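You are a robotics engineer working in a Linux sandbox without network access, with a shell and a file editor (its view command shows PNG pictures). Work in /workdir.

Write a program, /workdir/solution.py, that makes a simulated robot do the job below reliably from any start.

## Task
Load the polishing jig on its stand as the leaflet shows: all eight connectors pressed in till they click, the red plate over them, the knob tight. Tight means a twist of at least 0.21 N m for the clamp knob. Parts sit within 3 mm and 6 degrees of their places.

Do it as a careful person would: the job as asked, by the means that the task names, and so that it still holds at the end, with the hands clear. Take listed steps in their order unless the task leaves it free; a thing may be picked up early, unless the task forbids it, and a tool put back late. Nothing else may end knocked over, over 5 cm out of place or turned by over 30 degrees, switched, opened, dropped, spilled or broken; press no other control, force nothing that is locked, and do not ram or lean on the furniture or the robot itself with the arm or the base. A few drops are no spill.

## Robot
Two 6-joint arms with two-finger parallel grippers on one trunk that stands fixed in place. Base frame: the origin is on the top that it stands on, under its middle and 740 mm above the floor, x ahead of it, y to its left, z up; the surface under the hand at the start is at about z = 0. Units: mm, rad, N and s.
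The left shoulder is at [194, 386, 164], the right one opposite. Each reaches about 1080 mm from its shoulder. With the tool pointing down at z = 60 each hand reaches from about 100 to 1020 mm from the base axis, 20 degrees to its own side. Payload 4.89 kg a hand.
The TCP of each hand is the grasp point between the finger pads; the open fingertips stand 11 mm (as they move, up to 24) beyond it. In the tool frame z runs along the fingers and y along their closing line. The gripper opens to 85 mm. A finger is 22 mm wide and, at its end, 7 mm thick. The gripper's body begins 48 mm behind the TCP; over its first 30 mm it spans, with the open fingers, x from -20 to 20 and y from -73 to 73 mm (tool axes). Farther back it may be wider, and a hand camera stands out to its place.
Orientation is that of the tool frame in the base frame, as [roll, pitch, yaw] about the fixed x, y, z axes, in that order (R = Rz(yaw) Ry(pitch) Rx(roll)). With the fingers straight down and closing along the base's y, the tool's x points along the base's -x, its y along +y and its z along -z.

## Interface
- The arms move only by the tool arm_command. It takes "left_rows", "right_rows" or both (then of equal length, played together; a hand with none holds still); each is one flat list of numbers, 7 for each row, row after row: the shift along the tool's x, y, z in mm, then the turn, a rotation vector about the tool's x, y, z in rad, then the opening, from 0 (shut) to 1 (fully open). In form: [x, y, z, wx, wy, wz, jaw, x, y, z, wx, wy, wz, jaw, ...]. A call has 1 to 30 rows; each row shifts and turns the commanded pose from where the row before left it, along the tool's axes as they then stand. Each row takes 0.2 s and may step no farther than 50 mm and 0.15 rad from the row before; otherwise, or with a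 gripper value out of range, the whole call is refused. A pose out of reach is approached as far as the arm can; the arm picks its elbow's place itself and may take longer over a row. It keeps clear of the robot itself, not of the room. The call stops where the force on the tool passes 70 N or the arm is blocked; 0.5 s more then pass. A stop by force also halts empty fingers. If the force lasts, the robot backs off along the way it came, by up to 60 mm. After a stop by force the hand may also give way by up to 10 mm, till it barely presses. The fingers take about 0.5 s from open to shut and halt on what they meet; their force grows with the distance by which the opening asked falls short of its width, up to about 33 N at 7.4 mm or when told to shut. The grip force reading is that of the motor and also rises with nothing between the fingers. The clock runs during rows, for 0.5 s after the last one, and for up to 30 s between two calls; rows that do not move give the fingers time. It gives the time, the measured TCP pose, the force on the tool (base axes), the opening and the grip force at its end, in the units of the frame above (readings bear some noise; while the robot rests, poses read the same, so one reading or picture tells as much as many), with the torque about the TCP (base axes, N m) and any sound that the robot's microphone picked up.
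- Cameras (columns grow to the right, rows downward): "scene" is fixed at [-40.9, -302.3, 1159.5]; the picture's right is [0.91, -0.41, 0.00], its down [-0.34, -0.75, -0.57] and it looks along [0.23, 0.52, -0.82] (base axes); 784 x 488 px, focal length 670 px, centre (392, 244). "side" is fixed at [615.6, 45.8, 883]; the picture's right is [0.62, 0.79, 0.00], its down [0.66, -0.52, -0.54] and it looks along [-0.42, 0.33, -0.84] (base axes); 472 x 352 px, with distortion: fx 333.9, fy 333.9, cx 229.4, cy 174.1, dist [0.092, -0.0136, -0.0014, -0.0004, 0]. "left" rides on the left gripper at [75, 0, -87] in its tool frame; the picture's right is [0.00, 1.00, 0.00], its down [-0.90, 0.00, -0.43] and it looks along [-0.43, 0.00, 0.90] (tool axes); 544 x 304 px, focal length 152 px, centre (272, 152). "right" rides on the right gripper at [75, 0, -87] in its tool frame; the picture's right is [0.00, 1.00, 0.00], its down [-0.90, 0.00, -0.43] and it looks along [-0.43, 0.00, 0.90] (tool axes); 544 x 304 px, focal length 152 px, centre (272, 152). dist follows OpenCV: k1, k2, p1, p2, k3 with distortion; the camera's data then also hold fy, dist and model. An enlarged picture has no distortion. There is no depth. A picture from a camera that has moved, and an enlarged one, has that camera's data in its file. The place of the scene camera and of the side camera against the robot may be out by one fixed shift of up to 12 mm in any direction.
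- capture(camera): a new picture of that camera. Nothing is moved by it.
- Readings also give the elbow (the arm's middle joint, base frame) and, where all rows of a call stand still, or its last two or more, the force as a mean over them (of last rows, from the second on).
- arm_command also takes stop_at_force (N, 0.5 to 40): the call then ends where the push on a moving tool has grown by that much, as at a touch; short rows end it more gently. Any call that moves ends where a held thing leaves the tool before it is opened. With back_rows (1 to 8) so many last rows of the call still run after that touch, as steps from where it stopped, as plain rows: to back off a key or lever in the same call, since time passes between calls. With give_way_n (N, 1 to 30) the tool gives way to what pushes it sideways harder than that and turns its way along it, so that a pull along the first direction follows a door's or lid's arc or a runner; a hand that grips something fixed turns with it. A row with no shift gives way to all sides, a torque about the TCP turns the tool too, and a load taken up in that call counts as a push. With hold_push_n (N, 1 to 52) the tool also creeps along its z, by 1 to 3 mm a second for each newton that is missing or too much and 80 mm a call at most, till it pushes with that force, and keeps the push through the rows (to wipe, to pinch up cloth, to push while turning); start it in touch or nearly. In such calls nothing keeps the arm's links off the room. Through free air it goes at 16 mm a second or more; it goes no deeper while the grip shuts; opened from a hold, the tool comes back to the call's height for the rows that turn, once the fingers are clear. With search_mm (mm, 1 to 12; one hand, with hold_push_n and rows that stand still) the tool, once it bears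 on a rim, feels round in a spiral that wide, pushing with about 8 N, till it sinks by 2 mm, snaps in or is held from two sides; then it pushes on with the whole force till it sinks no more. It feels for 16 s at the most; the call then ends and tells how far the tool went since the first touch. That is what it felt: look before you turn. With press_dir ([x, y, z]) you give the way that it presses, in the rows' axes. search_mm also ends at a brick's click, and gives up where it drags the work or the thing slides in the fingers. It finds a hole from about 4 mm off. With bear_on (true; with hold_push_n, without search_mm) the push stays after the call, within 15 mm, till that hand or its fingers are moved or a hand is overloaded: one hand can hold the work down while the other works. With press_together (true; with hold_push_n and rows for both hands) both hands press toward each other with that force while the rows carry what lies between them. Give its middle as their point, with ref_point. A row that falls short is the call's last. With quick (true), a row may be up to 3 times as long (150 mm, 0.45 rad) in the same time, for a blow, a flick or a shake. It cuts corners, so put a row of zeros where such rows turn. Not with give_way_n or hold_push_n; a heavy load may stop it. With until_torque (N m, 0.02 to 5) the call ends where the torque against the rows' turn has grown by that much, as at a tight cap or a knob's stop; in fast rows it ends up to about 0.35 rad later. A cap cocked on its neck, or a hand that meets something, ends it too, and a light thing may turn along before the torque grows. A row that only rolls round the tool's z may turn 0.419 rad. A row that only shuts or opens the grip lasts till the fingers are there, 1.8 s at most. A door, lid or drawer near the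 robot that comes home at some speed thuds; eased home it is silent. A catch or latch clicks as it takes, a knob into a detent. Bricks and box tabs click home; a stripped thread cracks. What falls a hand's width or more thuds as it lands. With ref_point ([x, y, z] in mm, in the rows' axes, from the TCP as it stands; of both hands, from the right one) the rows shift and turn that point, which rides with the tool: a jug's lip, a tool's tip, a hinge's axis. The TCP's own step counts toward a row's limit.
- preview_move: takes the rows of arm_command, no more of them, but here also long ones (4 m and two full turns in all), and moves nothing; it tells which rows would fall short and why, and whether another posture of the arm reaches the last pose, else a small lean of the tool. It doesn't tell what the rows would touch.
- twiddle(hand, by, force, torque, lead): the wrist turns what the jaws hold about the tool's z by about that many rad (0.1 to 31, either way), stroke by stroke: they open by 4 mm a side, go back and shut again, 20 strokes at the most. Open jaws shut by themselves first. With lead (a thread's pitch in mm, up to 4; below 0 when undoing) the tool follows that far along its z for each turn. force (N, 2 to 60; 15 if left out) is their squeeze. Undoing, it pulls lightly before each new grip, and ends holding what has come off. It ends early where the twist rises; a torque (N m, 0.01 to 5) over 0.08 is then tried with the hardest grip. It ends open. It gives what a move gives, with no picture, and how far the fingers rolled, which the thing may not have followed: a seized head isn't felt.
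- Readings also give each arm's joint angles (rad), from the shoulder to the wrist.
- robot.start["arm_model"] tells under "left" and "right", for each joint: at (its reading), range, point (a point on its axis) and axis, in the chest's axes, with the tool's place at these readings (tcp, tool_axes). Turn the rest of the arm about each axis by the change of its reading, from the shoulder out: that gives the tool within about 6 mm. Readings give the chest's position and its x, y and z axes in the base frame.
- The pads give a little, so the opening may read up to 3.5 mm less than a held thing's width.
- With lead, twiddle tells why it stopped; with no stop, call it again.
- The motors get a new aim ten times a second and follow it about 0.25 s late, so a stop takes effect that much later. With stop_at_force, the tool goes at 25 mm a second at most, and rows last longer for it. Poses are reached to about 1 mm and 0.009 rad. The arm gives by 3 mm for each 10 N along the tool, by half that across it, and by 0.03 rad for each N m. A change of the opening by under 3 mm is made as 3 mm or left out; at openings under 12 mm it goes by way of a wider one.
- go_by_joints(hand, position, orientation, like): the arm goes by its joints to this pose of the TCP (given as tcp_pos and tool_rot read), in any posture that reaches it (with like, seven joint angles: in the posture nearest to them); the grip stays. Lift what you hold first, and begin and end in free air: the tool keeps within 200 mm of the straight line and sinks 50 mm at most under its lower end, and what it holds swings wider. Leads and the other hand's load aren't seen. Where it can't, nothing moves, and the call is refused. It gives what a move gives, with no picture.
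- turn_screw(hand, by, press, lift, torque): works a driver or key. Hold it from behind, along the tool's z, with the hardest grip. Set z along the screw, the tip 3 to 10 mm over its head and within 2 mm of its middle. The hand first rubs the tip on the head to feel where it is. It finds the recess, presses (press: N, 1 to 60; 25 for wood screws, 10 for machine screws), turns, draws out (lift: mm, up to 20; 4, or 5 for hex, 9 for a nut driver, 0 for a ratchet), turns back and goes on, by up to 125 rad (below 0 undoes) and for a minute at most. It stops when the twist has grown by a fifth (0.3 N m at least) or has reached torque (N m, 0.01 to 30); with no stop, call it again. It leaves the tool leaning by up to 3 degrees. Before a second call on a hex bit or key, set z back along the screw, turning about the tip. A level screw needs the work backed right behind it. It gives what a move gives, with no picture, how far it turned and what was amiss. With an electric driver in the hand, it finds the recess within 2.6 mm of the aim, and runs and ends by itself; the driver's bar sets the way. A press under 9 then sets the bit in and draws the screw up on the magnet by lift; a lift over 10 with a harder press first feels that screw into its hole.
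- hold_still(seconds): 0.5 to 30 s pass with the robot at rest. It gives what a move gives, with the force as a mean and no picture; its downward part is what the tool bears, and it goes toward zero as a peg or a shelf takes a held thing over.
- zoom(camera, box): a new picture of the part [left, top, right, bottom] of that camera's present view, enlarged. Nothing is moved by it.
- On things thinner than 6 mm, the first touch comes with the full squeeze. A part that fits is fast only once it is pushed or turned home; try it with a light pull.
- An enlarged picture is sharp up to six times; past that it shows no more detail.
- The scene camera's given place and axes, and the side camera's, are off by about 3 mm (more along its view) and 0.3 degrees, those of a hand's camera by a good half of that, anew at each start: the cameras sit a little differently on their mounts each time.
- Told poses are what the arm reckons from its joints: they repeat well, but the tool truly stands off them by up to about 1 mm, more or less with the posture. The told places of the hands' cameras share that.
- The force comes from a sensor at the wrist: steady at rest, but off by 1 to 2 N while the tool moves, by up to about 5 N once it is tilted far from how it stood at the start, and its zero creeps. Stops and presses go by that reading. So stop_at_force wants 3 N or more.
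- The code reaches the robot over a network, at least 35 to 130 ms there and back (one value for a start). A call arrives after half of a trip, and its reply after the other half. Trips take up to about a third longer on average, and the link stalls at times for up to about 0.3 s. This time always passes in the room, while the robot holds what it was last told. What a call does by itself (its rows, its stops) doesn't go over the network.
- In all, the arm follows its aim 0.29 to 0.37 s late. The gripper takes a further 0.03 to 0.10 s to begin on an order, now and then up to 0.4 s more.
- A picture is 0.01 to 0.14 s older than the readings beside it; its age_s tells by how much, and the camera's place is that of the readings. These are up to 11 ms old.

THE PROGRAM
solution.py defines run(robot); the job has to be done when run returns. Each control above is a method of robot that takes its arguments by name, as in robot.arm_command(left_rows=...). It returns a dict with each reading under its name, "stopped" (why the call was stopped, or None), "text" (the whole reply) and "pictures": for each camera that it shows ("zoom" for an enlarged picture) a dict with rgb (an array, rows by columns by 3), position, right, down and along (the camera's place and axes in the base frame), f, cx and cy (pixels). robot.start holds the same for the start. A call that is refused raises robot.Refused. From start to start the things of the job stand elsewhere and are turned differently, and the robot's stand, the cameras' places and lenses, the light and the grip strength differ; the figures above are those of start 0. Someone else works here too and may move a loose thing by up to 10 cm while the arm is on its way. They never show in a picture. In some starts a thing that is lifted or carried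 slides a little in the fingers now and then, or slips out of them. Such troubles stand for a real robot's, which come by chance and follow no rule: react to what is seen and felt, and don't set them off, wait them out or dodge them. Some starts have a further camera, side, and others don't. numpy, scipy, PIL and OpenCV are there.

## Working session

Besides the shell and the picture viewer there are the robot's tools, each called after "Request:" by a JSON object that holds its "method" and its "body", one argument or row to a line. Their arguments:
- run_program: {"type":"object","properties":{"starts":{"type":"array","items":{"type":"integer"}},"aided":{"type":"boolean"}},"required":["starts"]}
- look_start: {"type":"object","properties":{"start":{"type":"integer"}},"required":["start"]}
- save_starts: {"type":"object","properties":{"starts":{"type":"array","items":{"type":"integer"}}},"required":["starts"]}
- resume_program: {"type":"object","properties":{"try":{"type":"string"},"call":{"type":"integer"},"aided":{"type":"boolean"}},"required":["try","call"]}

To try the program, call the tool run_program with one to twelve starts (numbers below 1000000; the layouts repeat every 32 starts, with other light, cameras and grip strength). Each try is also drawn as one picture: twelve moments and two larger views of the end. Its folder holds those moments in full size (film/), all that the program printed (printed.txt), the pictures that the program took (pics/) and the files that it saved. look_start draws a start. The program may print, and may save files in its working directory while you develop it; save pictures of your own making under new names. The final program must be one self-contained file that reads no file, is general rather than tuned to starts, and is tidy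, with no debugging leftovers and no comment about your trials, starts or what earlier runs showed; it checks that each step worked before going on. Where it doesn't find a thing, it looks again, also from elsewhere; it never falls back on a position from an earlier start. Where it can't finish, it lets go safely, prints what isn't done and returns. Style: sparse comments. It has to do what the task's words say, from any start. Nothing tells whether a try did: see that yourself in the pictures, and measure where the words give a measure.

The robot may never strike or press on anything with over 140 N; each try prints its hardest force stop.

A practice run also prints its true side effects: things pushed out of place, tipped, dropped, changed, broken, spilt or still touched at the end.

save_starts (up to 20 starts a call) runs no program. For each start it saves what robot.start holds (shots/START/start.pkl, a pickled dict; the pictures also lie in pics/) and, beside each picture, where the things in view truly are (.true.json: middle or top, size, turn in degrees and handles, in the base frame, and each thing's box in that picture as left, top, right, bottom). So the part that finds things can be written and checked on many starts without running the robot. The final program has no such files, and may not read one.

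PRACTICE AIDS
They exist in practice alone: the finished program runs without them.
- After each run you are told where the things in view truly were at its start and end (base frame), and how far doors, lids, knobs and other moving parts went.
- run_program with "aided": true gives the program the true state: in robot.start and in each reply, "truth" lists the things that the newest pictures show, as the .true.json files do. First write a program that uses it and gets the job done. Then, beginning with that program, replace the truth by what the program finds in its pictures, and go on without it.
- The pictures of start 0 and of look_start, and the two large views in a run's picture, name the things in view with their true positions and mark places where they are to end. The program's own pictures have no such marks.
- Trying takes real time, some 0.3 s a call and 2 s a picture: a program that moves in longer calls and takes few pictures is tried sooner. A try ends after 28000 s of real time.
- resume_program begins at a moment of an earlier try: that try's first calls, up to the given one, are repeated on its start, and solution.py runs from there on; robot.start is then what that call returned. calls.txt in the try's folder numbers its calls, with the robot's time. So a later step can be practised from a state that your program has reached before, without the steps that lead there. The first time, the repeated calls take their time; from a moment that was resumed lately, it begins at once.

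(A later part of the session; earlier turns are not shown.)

Request:
{"method": "run_program", "body": {
  "starts": [54,55,56,57,58,59,60,61,62,63]
}}

```text
start 54: the program ran to its end; ended at 1144 s after 907 calls; force stops 1, the hardest at 98 N; side effects: none; picture: runs/027_start54/film.png
truly, at the start (base frame, mm): eight-port jig middle [117.0, 663.0, 34.0], turned -135.0 degrees; hold-down plate middle [310.0, 632.0, 11.0], turned -65.0 degrees; clamp knob middle [394.0, 342.0, 10.0], turned 161.0 degrees; unpolished connector middle [262.0, 286.0, 44.0], turned -88.0 degrees; unpolished connector middle [263.0, 256.0, 44.0], turned -88.0 degrees; unpolished connector middle [264.0, 226.0, 44.0], turned -88.0 degrees; unpolished connector middle [265.0, 196.0, 44.0], turned -88.0 degrees; unpolished connector middle [310.0, 287.0, 44.0], turned -88.0 degrees; unpolished connector middle [311.0, 257.0, 44.0], turned -88.0 degrees; unpolished connector middle [312.0, 227.0, 44.0], turned -88.0 degrees; unpolished connector middle [313.0, 197.0, 44.0], turned -88.0 degrees; leaflet middle [568.0, 470.0, 133.0], turned -91.0 degrees; clamp bar middle [370.0, -75.0, 10.0], turned -89.0 degrees; plug saddle middle [290.0, -75.0, 18.0], turned -92.0 degrees; connector holder middle [288.0, 241.0, 13.0], turned -88.0 degrees; leaflet middle [569.0, -320.0, 133.0], turned -90.0 degrees
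truly, at the end (base frame, mm): eight-port jig middle [250.0, 470.0, 56.0], turned 89.0 degrees; hold-down plate middle [250.0, 469.0, 66.0], turned 44.0 degrees; clamp knob middle [250.0, 470.0, 87.0], turned -32.0 degrees; unpolished connector middle [279.0, 498.0, 58.0], turned -90.0 degrees; unpolished connector middle [278.0, 441.0, 58.0], turned -91.0 degrees; unpolished connector middle [251.0, 510.0, 58.0], turned -90.0 degrees; unpolished connector middle [222.0, 498.0, 58.0], turned 90.0 degrees; unpolished connector middle [290.0, 469.0, 58.0], turned 89.0 degrees; unpolished connector middle [250.0, 430.0, 58.0], turned 89.0 degrees; unpolished connector middle [210.0, 470.0, 59.0], turned 90.0 degrees; unpolished connector middle [222.0, 442.0, 58.0], turned 89.0 degrees; connector holder middle [288.0, 241.0, 13.0], turned -88.0 degrees; fixture base middle [250.0, -320.0, 57.0], turned -90.0 degrees; leaflet middle [568.0, 470.0, 133.0], turned -91.0 degrees; leaflet middle [569.0, -320.0, 133.0], turned -90.0 degrees; orange field plug middle [352.0, -490.0, 14.0], turned -88.0 degrees
The jig is loaded and its knob is tight.

start 55: the program ran to its end; ended at 945 s after 733 calls; force stops 0; side effects: none; picture: runs/027_start55/film.png
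truly, at the start (base frame, mm): eight-port jig middle [136.0, 677.0, 34.0], turned 104.0 degrees; hold-down plate middle [343.0, 656.0, 11.0], turned 147.0 degrees; clamp knob middle [375.0, 389.0, 10.0], turned -173.0 degrees; unpolished connector middle [312.0, 293.0, 44.0], turned -62.0 degrees; unpolished connector middle [326.0, 267.0, 44.0], turned -62.0 degrees; unpolished connector middle [341.0, 240.0, 44.0], turned -62.0 degrees; unpolished connector middle [355.0, 214.0, 44.0], turned -62.0 degrees; unpolished connector middle [354.0, 316.0, 44.0], turned -62.0 degrees; unpolished connector middle [369.0, 289.0, 44.0], turned -62.0 degrees; unpolished connector middle [383.0, 263.0, 44.0], turned -62.0 degrees; unpolished connector middle [397.0, 236.0, 44.0], turned -62.0 degrees; leaflet middle [565.0, 438.0, 133.0], turned -93.0 degrees; clamp bar middle [370.0, -75.0, 10.0], turned -89.0 degrees; plug saddle middle [290.0, -75.0, 18.0], turned -92.0 degrees; plug saddle middle [205.0, -75.0, 18.0], turned -88.0 degrees; connector holder middle [355.0, 265.0, 13.0], turned -62.0 degrees
truly, at the end (base frame, mm): eight-port jig middle [250.0, 470.0, 56.0], turned 89.0 degrees; hold-down plate middle [250.0, 470.0, 66.0], turned -92.0 degrees; clamp knob middle [250.0, 470.0, 87.0], turned -21.0 degrees; unpolished connector middle [222.0, 499.0, 58.0], turned 90.0 degrees; unpolished connector middle [279.0, 498.0, 58.0], turned -91.0 degrees; unpolished connector middle [251.0, 510.0, 59.0], turned -91.0 degrees; unpolished connector middle [210.0, 470.0, 58.0], turned 89.0 degrees; unpolished connector middle [250.0, 430.0, 58.0], turned 90.0 degrees; unpolished connector middle [222.0, 442.0, 58.0], turned 90.0 degrees; unpolished connector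 middle [290.0, 470.0, 58.0], turned 89.0 degrees; connector holder middle [355.0, 265.0, 13.0], turned -62.0 degrees; fixture base middle [250.0, -320.0, 57.0], turned -90.0 degrees; leaflet middle [565.0, 438.0, 133.0], turned -93.0 degrees; leaflet middle [569.0, -320.0, 133.0], turned -90.0 degrees; orange field plug middle [352.0, -490.0, 14.0], turned -88.0 degrees; plug saddle middle [290.0, -75.0, 18.0], turned -92.0 degrees
The jig is loaded and its knob is tight.

start 56: the program ran to its end; ended at 777 s after 579 calls; force stops 0; side effects: none; picture: runs/027_start56/film.png
truly, at the start (base frame, mm): eight-port jig middle [55.0, 737.0, 34.0], turned -167.0 degrees; hold-down plate middle [326.0, 779.0, 11.0], turned 45.0 degrees; clamp knob middle [400.0, 492.0, 10.0], turned -38.0 degrees; unpolished connector middle [307.0, 386.0, 44.0], turned -75.0 degrees; unpolished connector middle [315.0, 357.0, 44.0], turned -75.0 degrees; unpolished connector middle [322.0, 328.0, 44.0], turned -75.0 degrees; unpolished connector middle [330.0, 299.0, 44.0], turned -75.0 degrees; unpolished connector middle [353.0, 398.0, 44.0], turned -75.0 degrees; unpolished connector middle [361.0, 369.0, 44.0], turned -75.0 degrees; unpolished connector middle [369.0, 340.0, 44.0], turned -75.0 degrees; unpolished connector middle [376.0, 311.0, 44.0], turned -75.0 degrees; leaflet middle [544.0, 456.0, 133.0], turned -92.0 degrees; connector holder middle [342.0, 348.0, 13.0], turned -75.0 degrees; clamp bar middle [370.0, 25.0, 10.0], turned -89.0 degrees; plug saddle middle [290.0, 25.0, 18.0], turned -92.0 degrees; leaflet middle [569.0, -220.0, 133.0], turned -90.0 degrees
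truly, at the end (base frame, mm): eight-port jig middle [250.0, 570.0, 56.0], turned 89.0 degrees; hold-down plate middle [251.0, 570.0, 66.0], turned 44.0 degrees; clamp knob middle [250.0, 570.0, 87.0], turned -17.0 degrees; unpolished connector middle [222.0, 599.0, 58.0], turned -90.0 degrees; unpolished connector middle [250.0, 530.0, 58.0], turned -91.0 degrees; unpolished connector middle [290.0, 570.0, 58.0], turned -91.0 degrees; unpolished connector middle [210.0, 570.0, 59.0], turned 90.0 degrees; unpolished connector middle [251.0, 610.0, 58.0], turned -90.0 degrees; unpolished connector middle [222.0, 542.0, 58.0], turned 89.0 degrees; unpolished connector middle [279.0, 598.0, 58.0], turned 89.0 degrees; unpolished connector middle [278.0, 541.0, 58.0], turned 90.0 degrees; connector holder middle [342.0, 348.0, 13.0], turned -75.0 degrees; orange field plug middle [352.0, -390.0, 14.0], turned -88.0 degrees; fixture base middle [250.0, -220.0, 57.0], turned -90.0 degrees; leaflet middle [544.0, 456.0, 133.0], turned -92.0 degrees; leaflet middle [569.0, -220.0, 133.0], turned -90.0 degrees
The jig is loaded and its knob is tight.

start 57: the program ran to its end; ended at 1009 s after 796 calls; force stops 0; side effects: none; picture: runs/027_start57/film.png
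truly, at the start (base frame, mm): eight-port jig middle [215.0, 683.0, 34.0], turned -101.0 degrees; hold-down plate middle [405.0, 562.0, 11.0], turned -138.0 degrees; clamp knob middle [188.0, 334.0, 10.0], turned -53.0 degrees; unpolished connector middle [286.0, 288.0, 44.0], turned -94.0 degrees; unpolished connector middle [284.0, 258.0, 44.0], turned -94.0 degrees; unpolished connector middle [282.0, 228.0, 44.0], turned -94.0 degrees; unpolished connector middle [280.0, 198.0, 44.0], turned -94.0 degrees; unpolished connector middle [334.0, 285.0, 44.0], turned -94.0 degrees; unpolished connector middle [332.0, 255.0, 44.0], turned -94.0 degrees; unpolished connector middle [330.0, 225.0, 44.0], turned -94.0 degrees; unpolished connector middle [328.0, 195.0, 44.0], turned -94.0 degrees; clamp bar middle [420.0, -125.0, 10.0], turned -89.0 degrees; connector holder middle [307.0, 241.0, 13.0], turned -94.0 degrees; plug saddle middle [340.0, -125.0, 18.0], turned -92.0 degrees; plug saddle middle [255.0, -125.0, 18.0], turned -88.0 degrees; leaflet middle [619.0, 420.0, 133.0], turned -90.0 degrees
truly, at the end (base frame, mm): eight-port jig middle [300.0, 420.0, 56.0], turned -90.0 degrees; hold-down plate middle [301.0, 420.0, 66.0], turned -136.0 degrees; clamp knob middle [300.0, 420.0, 87.0], turned -133.0 degrees; unpolished connector middle [329.0, 448.0, 58.0], turned -91.0 degrees; unpolished connector middle [272.0, 449.0, 58.0], turned -91.0 degrees; unpolished connector middle [340.0, 420.0, 58.0], turned 90.0 degrees; unpolished connector middle [300.0, 380.0, 58.0], turned 90.0 degrees; unpolished connector middle [260.0, 420.0, 58.0], turned 90.0 degrees; unpolished connector middle [272.0, 392.0, 58.0], turned -90.0 degrees; unpolished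 connector middle [329.0, 392.0, 58.0], turned 90.0 degrees; unpolished connector middle [301.0, 460.0, 58.0], turned 90.0 degrees; connector holder middle [307.0, 241.0, 13.0], turned -94.0 degrees; fixture base middle [300.0, -370.0, 57.0], turned -90.0 degrees; leaflet middle [619.0, 420.0, 133.0], turned -90.0 degrees; plug saddle middle [340.0, -125.0, 18.0], turned -92.0 degrees; plug saddle middle [255.0, -125.0, 18.0], turned -88.0 degrees
The jig is loaded and its knob is tight.

start 58: the program ran to its end; ended at 1275 s after 1037 calls; force stops 0; side effects: none; picture: runs/027_start58/film.png
truly, at the start (base frame, mm): eight-port jig middle [260.0, 726.0, 34.0], turned 11.0 degrees; hold-down plate middle [372.0, 538.0, 11.0], turned -89.0 degrees; clamp knob middle [243.0, 574.0, 10.0], turned -2.0 degrees; unpolished connector middle [299.0, 347.0, 44.0], turned -130.0 degrees; unpolished connector middle [279.0, 324.0, 44.0], turned -130.0 degrees; unpolished connector middle [260.0, 301.0, 44.0], turned -130.0 degrees; unpolished connector middle [241.0, 278.0, 44.0], turned -130.0 degrees; unpolished connector middle [336.0, 317.0, 44.0], turned -130.0 degrees; unpolished connector middle [316.0, 293.0, 44.0], turned -130.0 degrees; unpolished connector middle [297.0, 270.0, 44.0], turned -130.0 degrees; unpolished connector middle [278.0, 247.0, 44.0], turned -130.0 degrees; clamp bar middle [370.0, -75.0, 10.0], turned -89.0 degrees; plug saddle middle [290.0, -75.0, 18.0], turned -92.0 degrees; leaflet middle [569.0, -320.0, 133.0], turned -90.0 degrees; plug saddle middle [205.0, -75.0, 18.0], turned -88.0 degrees; connector holder middle [288.0, 297.0, 13.0], turned -130.0 degrees
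truly, at the end (base frame, mm): eight-port jig middle [250.0, 470.0, 56.0], turned -91.0 degrees; hold-down plate middle [250.0, 470.0, 66.0], turned 44.0 degrees; clamp knob middle [250.0, 470.0, 87.0], turned -62.0 degrees; unpolished connector middle [210.0, 470.0, 58.0], turned -90.0 degrees; unpolished connector middle [222.0, 442.0, 58.0], turned -91.0 degrees; unpolished connector middle [290.0, 470.0, 58.0], turned -91.0 degrees; unpolished connector middle [279.0, 498.0, 58.0], turned -91.0 degrees; unpolished connector middle [222.0, 499.0, 58.0], turned -90.0 degrees; unpolished connector middle [251.0, 510.0, 58.0], turned 90.0 degrees; unpolished connector middle [278.0, 441.0, 58.0], turned 90.0 degrees; unpolished connector middle [250.0, 430.0, 58.0], turned -90.0 degrees; connector holder middle [288.0, 298.0, 13.0], turned -130.0 degrees; fixture base middle [250.0, -320.0, 57.0], turned -90.0 degrees; leaflet middle [569.0, -320.0, 133.0], turned -90.0 degrees; leaflet middle [575.0, 451.0, 133.0], turned -90.0 degrees; orange field plug middle [352.0, -490.0, 14.0], turned -88.0 degrees
The jig is loaded and its knob is tight.

start 59: the program ran to its end; ended at 798 s after 607 calls; force stops 0; side effects: none; picture: runs/027_start59/film.png
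truly, at the start (base frame, mm): eight-port jig middle [131.0, 699.0, 34.0], turned -98.0 degrees; hold-down plate middle [311.0, 789.0, 11.0], turned 18.0 degrees; clamp knob middle [404.0, 654.0, 10.0], turned 122.0 degrees; unpolished connector middle [242.0, 416.0, 44.0], turned -70.0 degrees; unpolished connector middle [252.0, 388.0, 44.0], turned -70.0 degrees; unpolished connector middle [263.0, 360.0, 44.0], turned -70.0 degrees; unpolished connector middle [273.0, 332.0, 44.0], turned -70.0 degrees; unpolished connector middle [287.0, 433.0, 44.0], turned -70.0 degrees; unpolished connector middle [297.0, 405.0, 44.0], turned -70.0 degrees; unpolished connector middle [308.0, 377.0, 44.0], turned -70.0 degrees; unpolished connector middle [318.0, 349.0, 44.0], turned -70.0 degrees; clamp bar middle [370.0, 25.0, 10.0], turned -89.0 degrees; leaflet middle [569.0, -220.0, 133.0], turned -90.0 degrees; plug saddle middle [290.0, 25.0, 18.0], turned -92.0 degrees; plug saddle middle [205.0, 25.0, 18.0], turned -88.0 degrees; fixture base middle [250.0, -220.0, 57.0], turned -90.0 degrees
truly, at the end (base frame, mm): eight-port jig middle [250.0, 570.0, 56.0], turned -91.0 degrees; hold-down plate middle [250.0, 569.0, 66.0], turned -1.0 degrees; clamp knob middle [250.0, 570.0, 87.0], turned 126.0 degrees; unpolished connector middle [279.0, 598.0, 58.0], turned 90.0 degrees; unpolished connector middle [251.0, 610.0, 58.0], turned 89.0 degrees; unpolished connector middle [222.0, 599.0, 58.0], turned 89.0 degrees; unpolished connector middle [278.0, 541.0, 58.0], turned 90.0 degrees; unpolished connector middle [222.0, 542.0, 58.0], turned -90.0 degrees; unpolished connector middle [290.0, 569.0, 58.0], turned 89.0 degrees; unpolished connector middle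 [210.0, 570.0, 58.0], turned -90.0 degrees; unpolished connector middle [250.0, 530.0, 58.0], turned -90.0 degrees; connector holder middle [280.0, 383.0, 13.0], turned -70.0 degrees; clamp bar middle [370.0, 25.0, 10.0], turned -89.0 degrees; leaflet middle [569.0, 570.0, 133.0], turned -90.0 degrees; leaflet middle [569.0, -220.0, 133.0], turned -90.0 degrees; plug saddle middle [290.0, 25.0, 18.0], turned -92.0 degrees
The jig is loaded and its knob is tight.

start 60: the program ran to its end; ended at 896 s after 654 calls; force stops 0; side effects: none; picture: runs/027_start60/film.png
truly, at the start (base frame, mm): eight-port jig middle [100.0, 625.0, 34.0], turned 144.0 degrees; hold-down plate middle [244.0, 794.0, 11.0], turned -6.0 degrees; clamp knob middle [418.0, 476.0, 10.0], turned 62.0 degrees; unpolished connector middle [188.0, 424.0, 44.0], turned -71.0 degrees; unpolished connector middle [198.0, 396.0, 44.0], turned -71.0 degrees; unpolished connector middle [208.0, 368.0, 44.0], turned -71.0 degrees; unpolished connector middle [218.0, 339.0, 44.0], turned -71.0 degrees; unpolished connector middle [234.0, 440.0, 44.0], turned -71.0 degrees; unpolished connector middle [243.0, 412.0, 44.0], turned -71.0 degrees; unpolished connector middle [253.0, 383.0, 44.0], turned -71.0 degrees; unpolished connector middle [263.0, 355.0, 44.0], turned -71.0 degrees; clamp bar middle [370.0, 25.0, 10.0], turned -89.0 degrees; plug saddle middle [290.0, 25.0, 18.0], turned -92.0 degrees; leaflet middle [569.0, -220.0, 133.0], turned -90.0 degrees; plug saddle middle [205.0, 25.0, 18.0], turned -88.0 degrees; fixture base middle [250.0, -220.0, 57.0], turned -90.0 degrees
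truly, at the end (base frame, mm): eight-port jig middle [250.0, 570.0, 56.0], turned 89.0 degrees; hold-down plate middle [250.0, 570.0, 66.0], turned -1.0 degrees; clamp knob middle [250.0, 570.0, 87.0], turned 85.0 degrees; unpolished connector middle [251.0, 610.0, 58.0], turned -90.0 degrees; unpolished connector middle [279.0, 598.0, 58.0], turned 90.0 degrees; unpolished connector middle [278.0, 541.0, 58.0], turned -91.0 degrees; unpolished connector middle [290.0, 570.0, 58.0], turned -91.0 degrees; unpolished connector middle [222.0, 598.0, 58.0], turned -91.0 degrees; unpolished connector middle [250.0, 530.0, 59.0], turned -91.0 degrees; unpolished connector middle [210.0, 570.0, 58.0], turned 89.0 degrees; unpolished connector middle [222.0, 542.0, 58.0], turned -90.0 degrees; connector holder middle [226.0, 390.0, 13.0], turned -71.0 degrees; orange field plug middle [352.0, -390.0, 14.0], turned -88.0 degrees; fixture base middle [250.0, -220.0, 57.0], turned -90.0 degrees; leaflet middle [564.0, 621.0, 133.0], turned -87.0 degrees; leaflet middle [569.0, -220.0, 133.0], turned -90.0 degrees
The jig is loaded and its knob is tight.

start 61: the program ran to its end; ended at 842 s after 602 calls; force stops 0; side effects: none; picture: runs/027_start61/film.png
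truly, at the start (base frame, mm): eight-port jig middle [434.0, 539.0, 34.0], turned 180.0 degrees; hold-down plate middle [319.0, 724.0, 11.0], turned 177.0 degrees; clamp knob middle [317.0, 535.0, 10.0], turned -66.0 degrees; unpolished connector middle [274.0, 233.0, 44.0], turned -126.0 degrees; unpolished connector middle [256.0, 208.0, 44.0], turned -126.0 degrees; unpolished connector middle [239.0, 184.0, 44.0], turned -126.0 degrees; unpolished connector middle [221.0, 160.0, 44.0], turned -126.0 degrees; unpolished connector middle [313.0, 204.0, 44.0], turned -126.0 degrees; unpolished connector middle [295.0, 180.0, 44.0], turned -126.0 degrees; unpolished connector middle [278.0, 156.0, 44.0], turned -126.0 degrees; unpolished connector middle [260.0, 132.0, 44.0], turned -126.0 degrees; connector holder middle [267.0, 182.0, 13.0], turned -126.0 degrees; clamp bar middle [420.0, -125.0, 10.0], turned -89.0 degrees; plug saddle middle [340.0, -125.0, 18.0], turned -92.0 degrees; plug saddle middle [255.0, -125.0, 18.0], turned -88.0 degrees
truly, at the end (base frame, mm): eight-port jig middle [300.0, 420.0, 56.0], turned -91.0 degrees; hold-down plate middle [300.0, 420.0, 66.0], turned 134.0 degrees; clamp knob middle [300.0, 420.0, 87.0], turned -106.0 degrees; unpolished connector middle [300.0, 380.0, 59.0], turned -91.0 degrees; unpolished connector middle [340.0, 420.0, 58.0], turned -91.0 degrees; unpolished connector middle [328.0, 391.0, 58.0], turned -91.0 degrees; unpolished connector middle [272.0, 392.0, 58.0], turned -91.0 degrees; unpolished connector middle [301.0, 460.0, 58.0], turned -90.0 degrees; unpolished connector middle [329.0, 448.0, 58.0], turned -90.0 degrees; unpolished connector middle [272.0, 449.0, 58.0], turned -90.0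 degrees; unpolished connector middle [260.0, 420.0, 58.0], turned 89.0 degrees; connector holder middle [267.0, 182.0, 13.0], turned -126.0 degrees; fixture base middle [300.0, -370.0, 57.0], turned -90.0 degrees; leaflet middle [610.0, 433.0, 133.0], turned -89.0 degrees; plug saddle middle [340.0, -125.0, 18.0], turned -92.0 degrees; plug saddle middle [255.0, -125.0, 18.0], turned -88.0 degrees
The jig is loaded and its knob is tight.

start 62: the program ran to its end; ended at 717 s after 544 calls; force stops 0; side effects: none; picture: runs/027_start62/film.png
truly, at the start (base frame, mm): eight-port jig middle [358.0, 670.0, 34.0], turned -169.0 degrees; hold-down plate middle [434.0, 369.0, 11.0], turned -178.0 degrees; clamp knob middle [409.0, 250.0, 10.0], turned -108.0 degrees; unpolished connector middle [167.0, 230.0, 44.0], turned -57.0 degrees; unpolished connector middle [183.0, 204.0, 44.0], turned -57.0 degrees; unpolished connector middle [200.0, 179.0, 44.0], turned -57.0 degrees; unpolished connector middle [216.0, 154.0, 44.0], turned -57.0 degrees; unpolished connector middle [208.0, 256.0, 44.0], turned -57.0 degrees; unpolished connector middle [224.0, 230.0, 44.0], turned -57.0 degrees; unpolished connector middle [240.0, 205.0, 44.0], turned -57.0 degrees; unpolished connector middle [256.0, 180.0, 44.0], turned -57.0 degrees; clamp bar middle [420.0, -125.0, 10.0], turned -89.0 degrees; plug saddle middle [340.0, -125.0, 18.0], turned -92.0 degrees; plug saddle middle [255.0, -125.0, 18.0], turned -88.0 degrees; connector holder middle [212.0, 205.0, 13.0], turned -57.0 degrees; leaflet middle [619.0, 420.0, 133.0], turned -90.0 degrees
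truly, at the end (base frame, mm): eight-port jig middle [300.0, 420.0, 56.0], turned 89.0 degrees; hold-down plate middle [300.0, 420.0, 66.0], turned 179.0 degrees; clamp knob middle [300.0, 420.0, 87.0], turned -81.0 degrees; unpolished connector middle [328.0, 391.0, 58.0], turned 89.0 degrees; unpolished connector middle [329.0, 448.0, 58.0], turned -91.0 degrees; unpolished connector middle [301.0, 460.0, 58.0], turned 89.0 degrees; unpolished connector middle [300.0, 380.0, 59.0], turned 89.0 degrees; unpolished connector middle [340.0, 420.0, 58.0], turned 89.0 degrees; unpolished connector middle [272.0, 392.0, 58.0], turned -91.0 degrees; unpolished connector middle [260.0, 420.0, 58.0], turned 90.0 degrees; unpolished connector middle [272.0, 448.0, 58.0], turned -90.0 degrees; connector holder middle [212.0, 205.0, 13.0], turned -57.0 degrees; fixture base middle [300.0, -370.0, 57.0], turned -90.0 degrees; leaflet middle [619.0, 420.0, 133.0], turned -90.0 degrees; plug saddle middle [340.0, -125.0, 18.0], turned -92.0 degrees; plug saddle middle [255.0, -125.0, 18.0], turned -88.0 degrees
The jig is loaded and its knob is tight.

start 63: the program ran to its end; ended at 1114 s after 873 calls; force stops 0; side effects: none; picture: runs/027_start63/film.png
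truly, at the start (base frame, mm): eight-port jig middle [151.0, 614.0, 34.0], turned -47.0 degrees; hold-down plate middle [334.0, 679.0, 11.0], turned -113.0 degrees; clamp knob middle [358.0, 527.0, 10.0], turned -52.0 degrees; unpolished connector middle [232.0, 337.0, 44.0], turned -70.0 degrees; unpolished connector middle [242.0, 309.0, 44.0], turned -70.0 degrees; unpolished connector middle [252.0, 281.0, 44.0], turned -70.0 degrees; unpolished connector middle [263.0, 252.0, 44.0], turned -70.0 degrees; unpolished connector middle [277.0, 353.0, 44.0], turned -70.0 degrees; unpolished connector middle [287.0, 325.0, 44.0], turned -70.0 degrees; unpolished connector middle [297.0, 297.0, 44.0], turned -70.0 degrees; unpolished connector middle [308.0, 269.0, 44.0], turned -70.0 degrees; clamp bar middle [370.0, -75.0, 10.0], turned -89.0 degrees; plug saddle middle [290.0, -75.0, 18.0], turned -92.0 degrees; plug saddle middle [205.0, -75.0, 18.0], turned -88.0 degrees
truly, at the end (base frame, mm): eight-port jig middle [250.0, 470.0, 56.0], turned -91.0 degrees; hold-down plate middle [250.0, 470.0, 66.0], turned -1.0 degrees; clamp knob middle [250.0, 470.0, 87.0], turned 79.0 degrees; unpolished connector middle [279.0, 498.0, 58.0], turned 90.0 degrees; unpolished connector middle [290.0, 470.0, 58.0], turned 89.0 degrees; unpolished connector middle [222.0, 442.0, 58.0], turned -91.0 degrees; unpolished connector middle [210.0, 470.0, 58.0], turned -91.0 degrees; unpolished connector middle [222.0, 499.0, 58.0], turned -90.0 degrees; unpolished connector middle [278.0, 441.0, 58.0], turned -91.0 degrees; unpolished connector middle [251.0, 510.0, 58.0], turned -91.0 degrees; unpolished connector middle [250.0, 430.0, 58.0], turned 89.0 degrees; connector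 holder middle [270.0, 303.0, 13.0], turned -70.0 degrees; fixture base middle [250.0, -320.0, 57.0], turned -90.0 degrees; leaflet middle [568.0, 450.0, 133.0], turned -92.0 degrees; leaflet middle [569.0, -320.0, 133.0], turned -90.0 degrees; orange field plug middle [352.0, -490.0, 14.0], turned -88.0 degrees
The jig is loaded and its knob is tight.
```

```bash
cd /workdir && ls runs/027_start54 runs/027_start54/film && head -c 1500 runs/027_start54/calls.txt; echo; grep -n -i "stop" runs/027_start54/calls.txt | grep -v stop_at_force | head -20; cat runs/027_start54/printed.txt
```

```text
runs/027_start54:
calls.txt
film
film.png
pics
printed.txt
solution.py

runs/027_start54/film:
00_0s.png
01_44s.png
02_73s.png
03_110s.png
04_188s.png
05_297s.png
06_410s.png
07_557s.png
08_659s.png
09_814s.png
10_953s.png
11_1144s.png
1 0.9 s arm_command
2 2.2 s arm_command
3 2.3 s capture
4 2.9 s preview_move
5 2.9 s preview_move
6 5.2 s arm_command
7 6.1 s arm_command
8 7.2 s hold_still
9 7.3 s zoom
10 8.4 s hold_still
11 8.5 s capture
12 9.7 s hold_still
13 9.7 s zoom
14 9.9 s capture
15 10.7 s preview_move
16 10.7 s preview_move
17 13.8 s arm_command
18 14.7 s arm_command
19 15.8 s hold_still
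20 15.9 s zoom
21 17.0 s hold_still
22 17.0 s capture
23 18.2 s hold_still
24 18.3 s zoom
25 18.8 s preview_move
26 18.8 s preview_move
27 18.9 s preview_move
28 23.0 s arm_command
29 24.0 s hold_still
30 24.1 s zoom
31 24.2 s preview_move
32 29.0 s arm_command
33 30.0 s hold_still
34 30.1 s zoom
35 31.5 s arm_command
36 32.4 s arm_command
37 37.3 s arm_command
38 38.2 s arm_command
39 39.3 s arm_command
40 40.4 s hold_still
41 41.9 s arm_command
42 43.6 s arm_command
43 43.6 s preview_move
44 48.5 s arm_command
45 49.6 s hold_still
46 49.6 s zoom
47 49.8 s preview_move
48 50.7 s arm_command
49 54.4 s arm_command
50 55.3 s arm_command
51 56.2 s arm_command
52 57.1 s arm_command
53 58.0 s arm_command
54 58.9 s arm_command
55 59.8 s arm_command
56 60.7 s arm_command
57 61.6 s arm_command
58 62.7 s arm_command
59 64.2 s arm_command
60 65.5 s arm_command
61 66.6 s hold_still
62 66.7 s zoom
63 67.0 s capture
64 67.7 s preview_move
65 67.8 s preview_move
66 71.9 s arm_command
67 72.9 s hold_still
68 73.0 s capture
69 74.2 s hold_still
70 74.2 s zoom
71 75.5 s hold_still
72 75.5 s zoom
73 75.7 s preview_move
74 79.2 s ar
The jig is loaded and its knob is tight.
```

View /workdir/runs/027_start55/film.png

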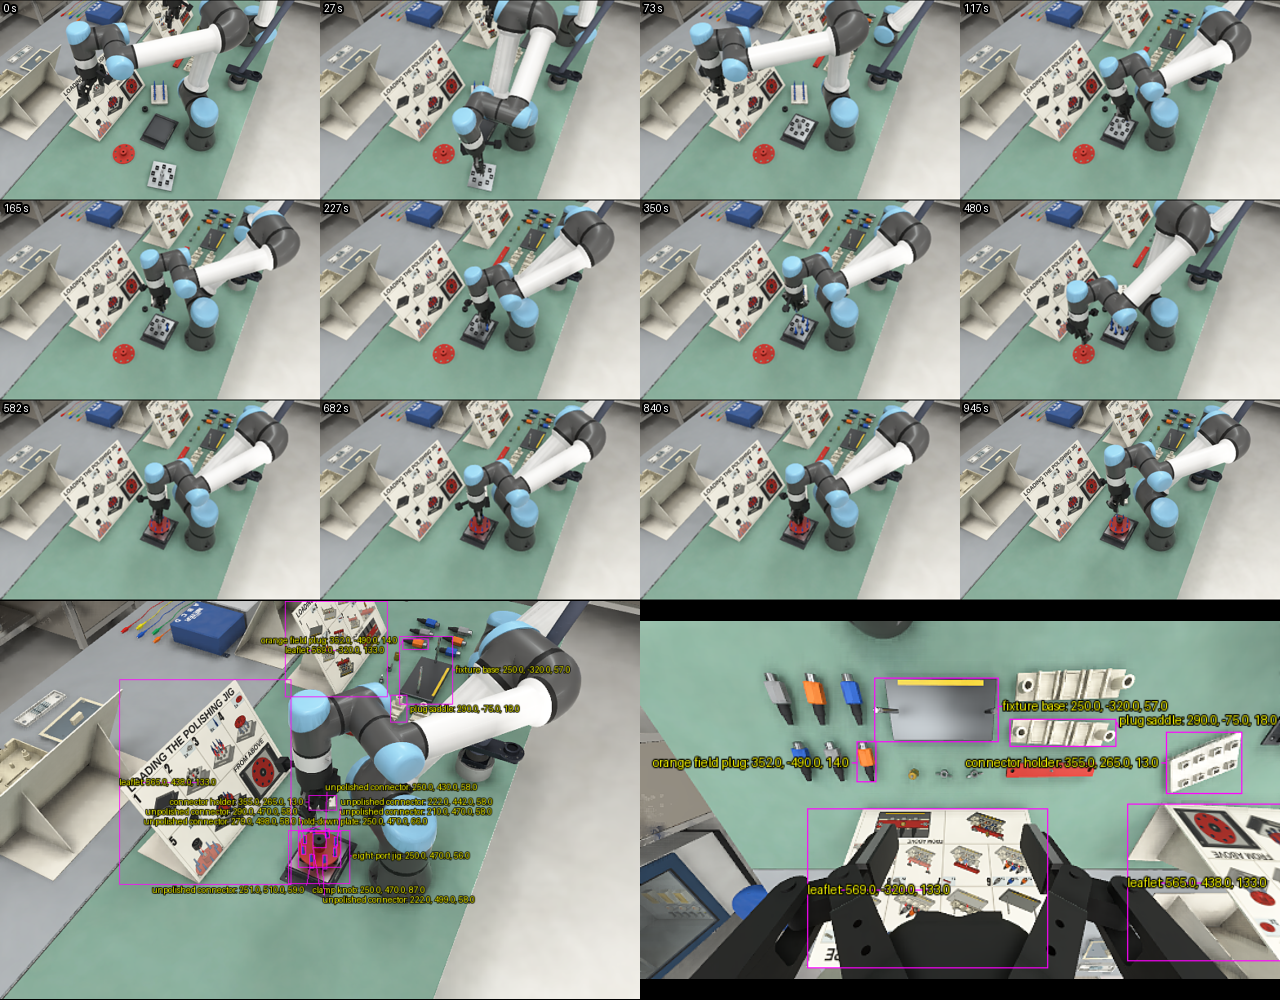

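View /workdir/runs/027_start54/film.png

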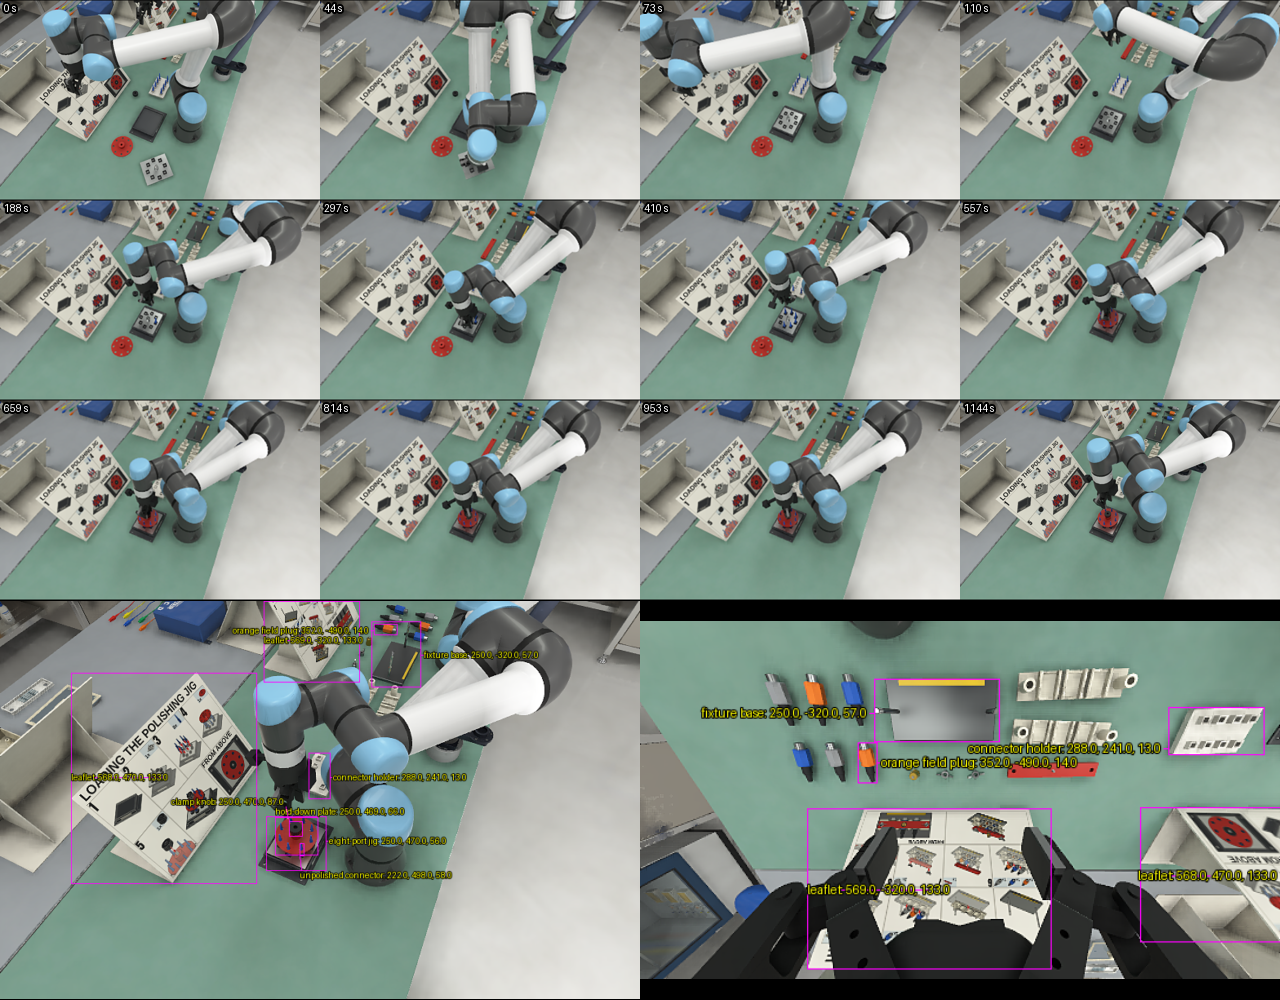

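```bash
cd /workdir && ls runs/027_start55/pics | tail -12; ls runs/027_start54/pics | wc -l; cat tools/pics.py | head -40; python3 - <<'E'
import re
L=[l.split() for l in open('runs/027_start54/calls.txt')]
prev=0;out=[]
for l in L:
    t=float(l[1]); n={'arm_command':'a','hold_still':'h','zoom':'Z','capture':'C','preview_move':'p'}.get(l[3],l[3])
    if n!='p': out.append(f"{l[0]}{n}{t-prev:.1f}" if n in'ZC' or t-prev>2 else n)
    prev=t
print(' '.join(out))
print(set(len(l) for l in L))
E
```

```text
488_left.json
488_left.png
490_zoom.json
490_zoom.png
497_zoom.json
497_zoom.png
502_zoom.json
502_zoom.png
514_zoom.json
514_zoom.png
786_zoom.json
786_zoom.png
130
"""pics.py RUN n n n ... : tiles shots"""
from lib import *
S=shots(sys.argv[1]+'/../'+sys.argv[1]) if 0 else None
S=[]
with open(f'/workdir/runs/{sys.argv[1]}/shots.pkl','rb') as f:
    while True:
        try: S.append(pickle.load(f))
        except EOFError: break
ims=[]
for n in map(int,sys.argv[2:]):
    im=S[n]['rgb'].copy(); cv2.putText(im,str(n),(4,20),0,.7,(255,255,0),2); ims.append(im)
while len(ims)%3: ims.append(ims[0]*0)
cv2.imwrite('/workdir/out/t.png',np.vstack([np.hstack(ims[i:i+3]) for i in range(0,len(ims),3)])[...,::-1])
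a a 3C0.1 6a2.3 a h 9Z0.1 h 11C0.1 h 13Z0.0 14C0.2 17a3.1 a h 20Z0.1 h 22C0.0 h 24Z0.1 28a4.1 h 30Z0.1 32a4.8 h 34Z0.1 a a 37a4.9 a a h a a 44a4.9 h 46Z0.0 a 49a3.7 a a a a a a a a a a a h 62Z0.1 63C0.3 66a4.1 h 68C0.1 h 70Z0.0 h 72Z0.0 74a3.5 77a6.4 h 79C0.1 h 81Z0.1 h 83Z0.1 85a2.3 88a2.2 a a 91C0.0 93a2.3 a a 96C0.1 a 101a4.5 h 103C0.1 h 105Z0.1 109a2.9 h 111Z0.1 a a 114a4.3 a a h a a 121a6.3 h 123Z0.1 h 125Z0.1 a 128a3.3 a a a a a a a a a a a a a a a 147a6.3 h 149Z0.0 a a 152a4.3 a a h a a 159a6.0 h 161Z0.1 h 163Z0.0 a 166a3.3 a a a a a a a a a a a a a a 184a6.1 h 186Z0.0 a a 189a4.4 a a h a a 196a6.3 h 198Z0.0 h 200Z0.1 a 203a3.3 a a a a a a a a a a a a a a a a 223a6.3 h 225Z0.1 a a 228a4.4 a a h a a 235a6.5 h 237Z0.0 h 239Z0.1 a 242a3.3 a a a a a a a a a a a a a a a a 262a6.7 263a2.3 h 265Z0.0 a a 268a4.3 a a h a a 275a3.1 h 277Z0.0 h 279Z0.1 a 282a3.3 a a a a a a a a a a a a a a a a a 303a3.1 h 305Z0.1 a a 308a4.3 a a h a a 315a2.7 h 317Z0.2 h 319Z0.1 a 322a3.3 a a a a a a a a a a a a a a a a a 343a2.3 h 345Z0.1 a a 348a4.3 a a h a a 355a6.0 h 357Z0.1 h 359Z0.1 a 362a3.3 a a a a a a a a a a a a a a a 381a5.9 h 383Z0.0 a a 386a4.3 a a h a a 393a2.7 h 395Z0.0 h 397Z0.0 a 400a3.3 a a a a a a a a a a a a 413C0.0 416a5.3 h 418C0.1 h 420Z0.0 424a6.2 h 426Z0.1 428a4.1 h 430Z0.0 a a 433a4.9 a a h a a 440a4.1 h 442Z0.1 a a a a a a a a a a a a a a a a a a a a a a h 467Z0.0 468C0.2 471a6.7 a h 474C0.3 h 476Z0.0 480a6.7 a h 483Z0.0 485a6.5 h 487Z0.1 a a 490a4.9 a a h a a 497a6.6 h 499Z0.1 a a a a a a a a a a a a a a a a a a a a a a a a a a a a a a a a a a a a a a a 541a2.1 a a a a a a a a a a a a a a a 557a2.8 a a a 561a2.8 a a a a a a a a a a a a a a a a a a a 581a2.8 a a a a a a a a a a a a a a a a a a a a a a a a a a a a a a a a a a a 617a2.7 a a a a a a a a a a a a a a a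 a a a a a a a a a a a a a a 647a2.1 a a a a a a a a a a a a a a a a a a a a a a a a a a a a a a a a a a a a a a a a a a a a a a a a a a a a a 701a2.3 a a a a a a a a a a a a a a a a a a h h h a a h h h a h h h a h h h a h h h a h h h a h h h a h h h a h h h a h h h a h h h a a h h h a a h h h a h h h a h h h a h h h a h h h a h h h a h h h a h h h a h h h a h h h a a h h h a a h h h a h h h a h h h a h h h a h h h a h h h a h h h a h h h a h h h a h h h a a h h h a a h h h a h h h a h h h a h h h a h h h a h h h a h h h a h h h a h h h a h h h a a a h 906Z0.1 a
{4}
```

```bash
cd /workdir && ls runs/027_start54/pics/*.png | xargs -n1 basename | tr '\n' ' '; python3 - <<'E'
import cv2,glob,numpy as np
ims=[]
for s in (55,):
    fs=sorted(glob.glob(f'runs/027_start{s}/pics/*.png'))[-6:]
    for f in fs:
        im=cv2.resize(cv2.imread(f),(544,304)); cv2.putText(im,f.split('/')[-1],(4,20),0,.6,(0,255,255),2); ims.append(im)
cv2.imwrite('out/t.png',np.vstack([np.hstack(ims[i:i+3]) for i in range(0,len(ims),3)]))
E
```

```text
000_left.png 000_right.png 000_scene.png 000_side.png 003_scene.png 009_zoom.png 012_left.png 014_zoom.png 015_scene.png 022_zoom.png 024_left.png 026_zoom.png 033_zoom.png 038_zoom.png 053_zoom.png 072_zoom.png 073_scene.png 079_left.png 081_zoom.png 083_zoom.png 092_left.png 094_zoom.png 096_zoom.png 106_scene.png 112_scene.png 120_left.png 122_zoom.png 129_zoom.png 143_zoom.png 145_zoom.png 172_zoom.png 186_zoom.png 188_zoom.png 213_zoom.png 227_zoom.png 229_zoom.png 256_zoom.png 269_zoom.png 271_zoom.png 299_zoom.png 312_zoom.png 314_zoom.png 342_zoom.png 354_zoom.png 356_zoom.png 384_zoom.png 397_zoom.png 399_zoom.png 424_zoom.png 437_zoom.png 439_zoom.png 455_scene.png 460_left.png 462_zoom.png 468_zoom.png 472_zoom.png 485_zoom.png 511_zoom.png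 512_scene.png 518_left.png 520_zoom.png 527_zoom.png 532_zoom.png 544_zoom.png 963_zoom.png 
```

View /workdir/out/t.png

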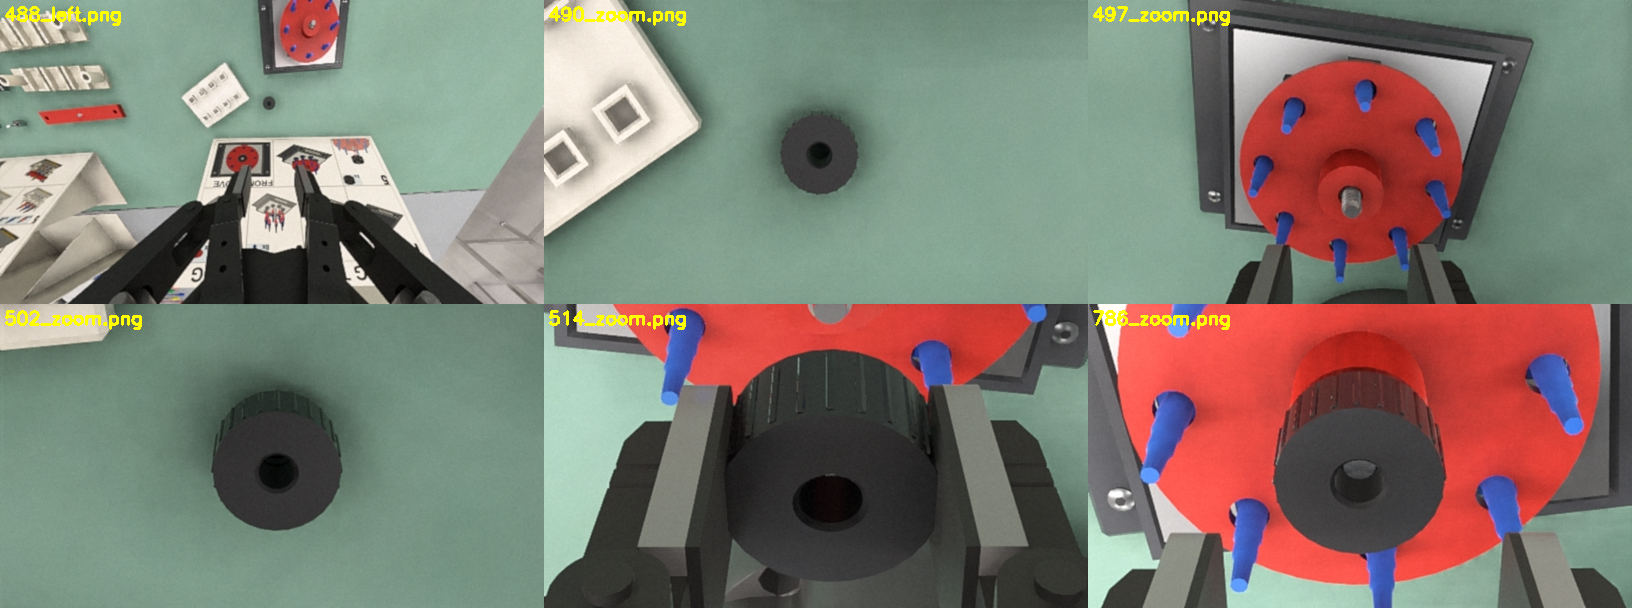

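```bash
cd /workdir && sed -n 73,105p runs/027_start54/calls.txt && cat > solution.py <<'E'
def run(robot):
    print(robot.start["text"][:1500])
    import cv2
    for cam in ("scene", "side", "left", "right"):
        try:
            robot.capture(camera=cam)
        except Exception as e:
            print(e)
E
python3 - <<'E'
import cv2,glob,numpy as np
ims=[]
for n in ('073_scene','079_left','092_left','094_zoom','096_zoom','106_scene','112_scene','120_left','122_zoom'):
    im=cv2.resize(cv2.imread(f'/workdir/runs/027_start54/pics/{n}.png'),(544,320)); cv2.putText(im,n,(4,20),0,.6,(0,255,255),2); ims.append(im)
cv2.imwrite('/workdir/out/t.png',np.vstack([np.hstack(ims[i:i+3]) for i in range(0,len(ims),3)]))
E
```

```text
73 75.7 s preview_move
74 79.2 s arm_command
75 79.3 s preview_move
76 79.3 s preview_move
77 85.7 s arm_command
78 86.7 s hold_still
79 86.8 s capture
80 87.9 s hold_still
81 88.0 s zoom
82 89.2 s hold_still
83 89.3 s zoom
84 89.6 s preview_move
85 91.9 s arm_command
86 91.9 s preview_move
87 92.0 s preview_move
88 94.2 s arm_command
89 96.0 s arm_command
90 97.0 s arm_command
91 97.0 s capture
92 97.7 s preview_move
93 100.0 s arm_command
94 101.7 s arm_command
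95 102.6 s arm_command
96 102.7 s capture
97 103.4 s preview_move
98 104.9 s arm_command
99 105.0 s preview_move
100 105.0 s preview_move
101 109.5 s arm_command
102 110.6 s hold_still
103 110.7 s capture
104 111.8 s hold_still
105 111.9 s zoom
```

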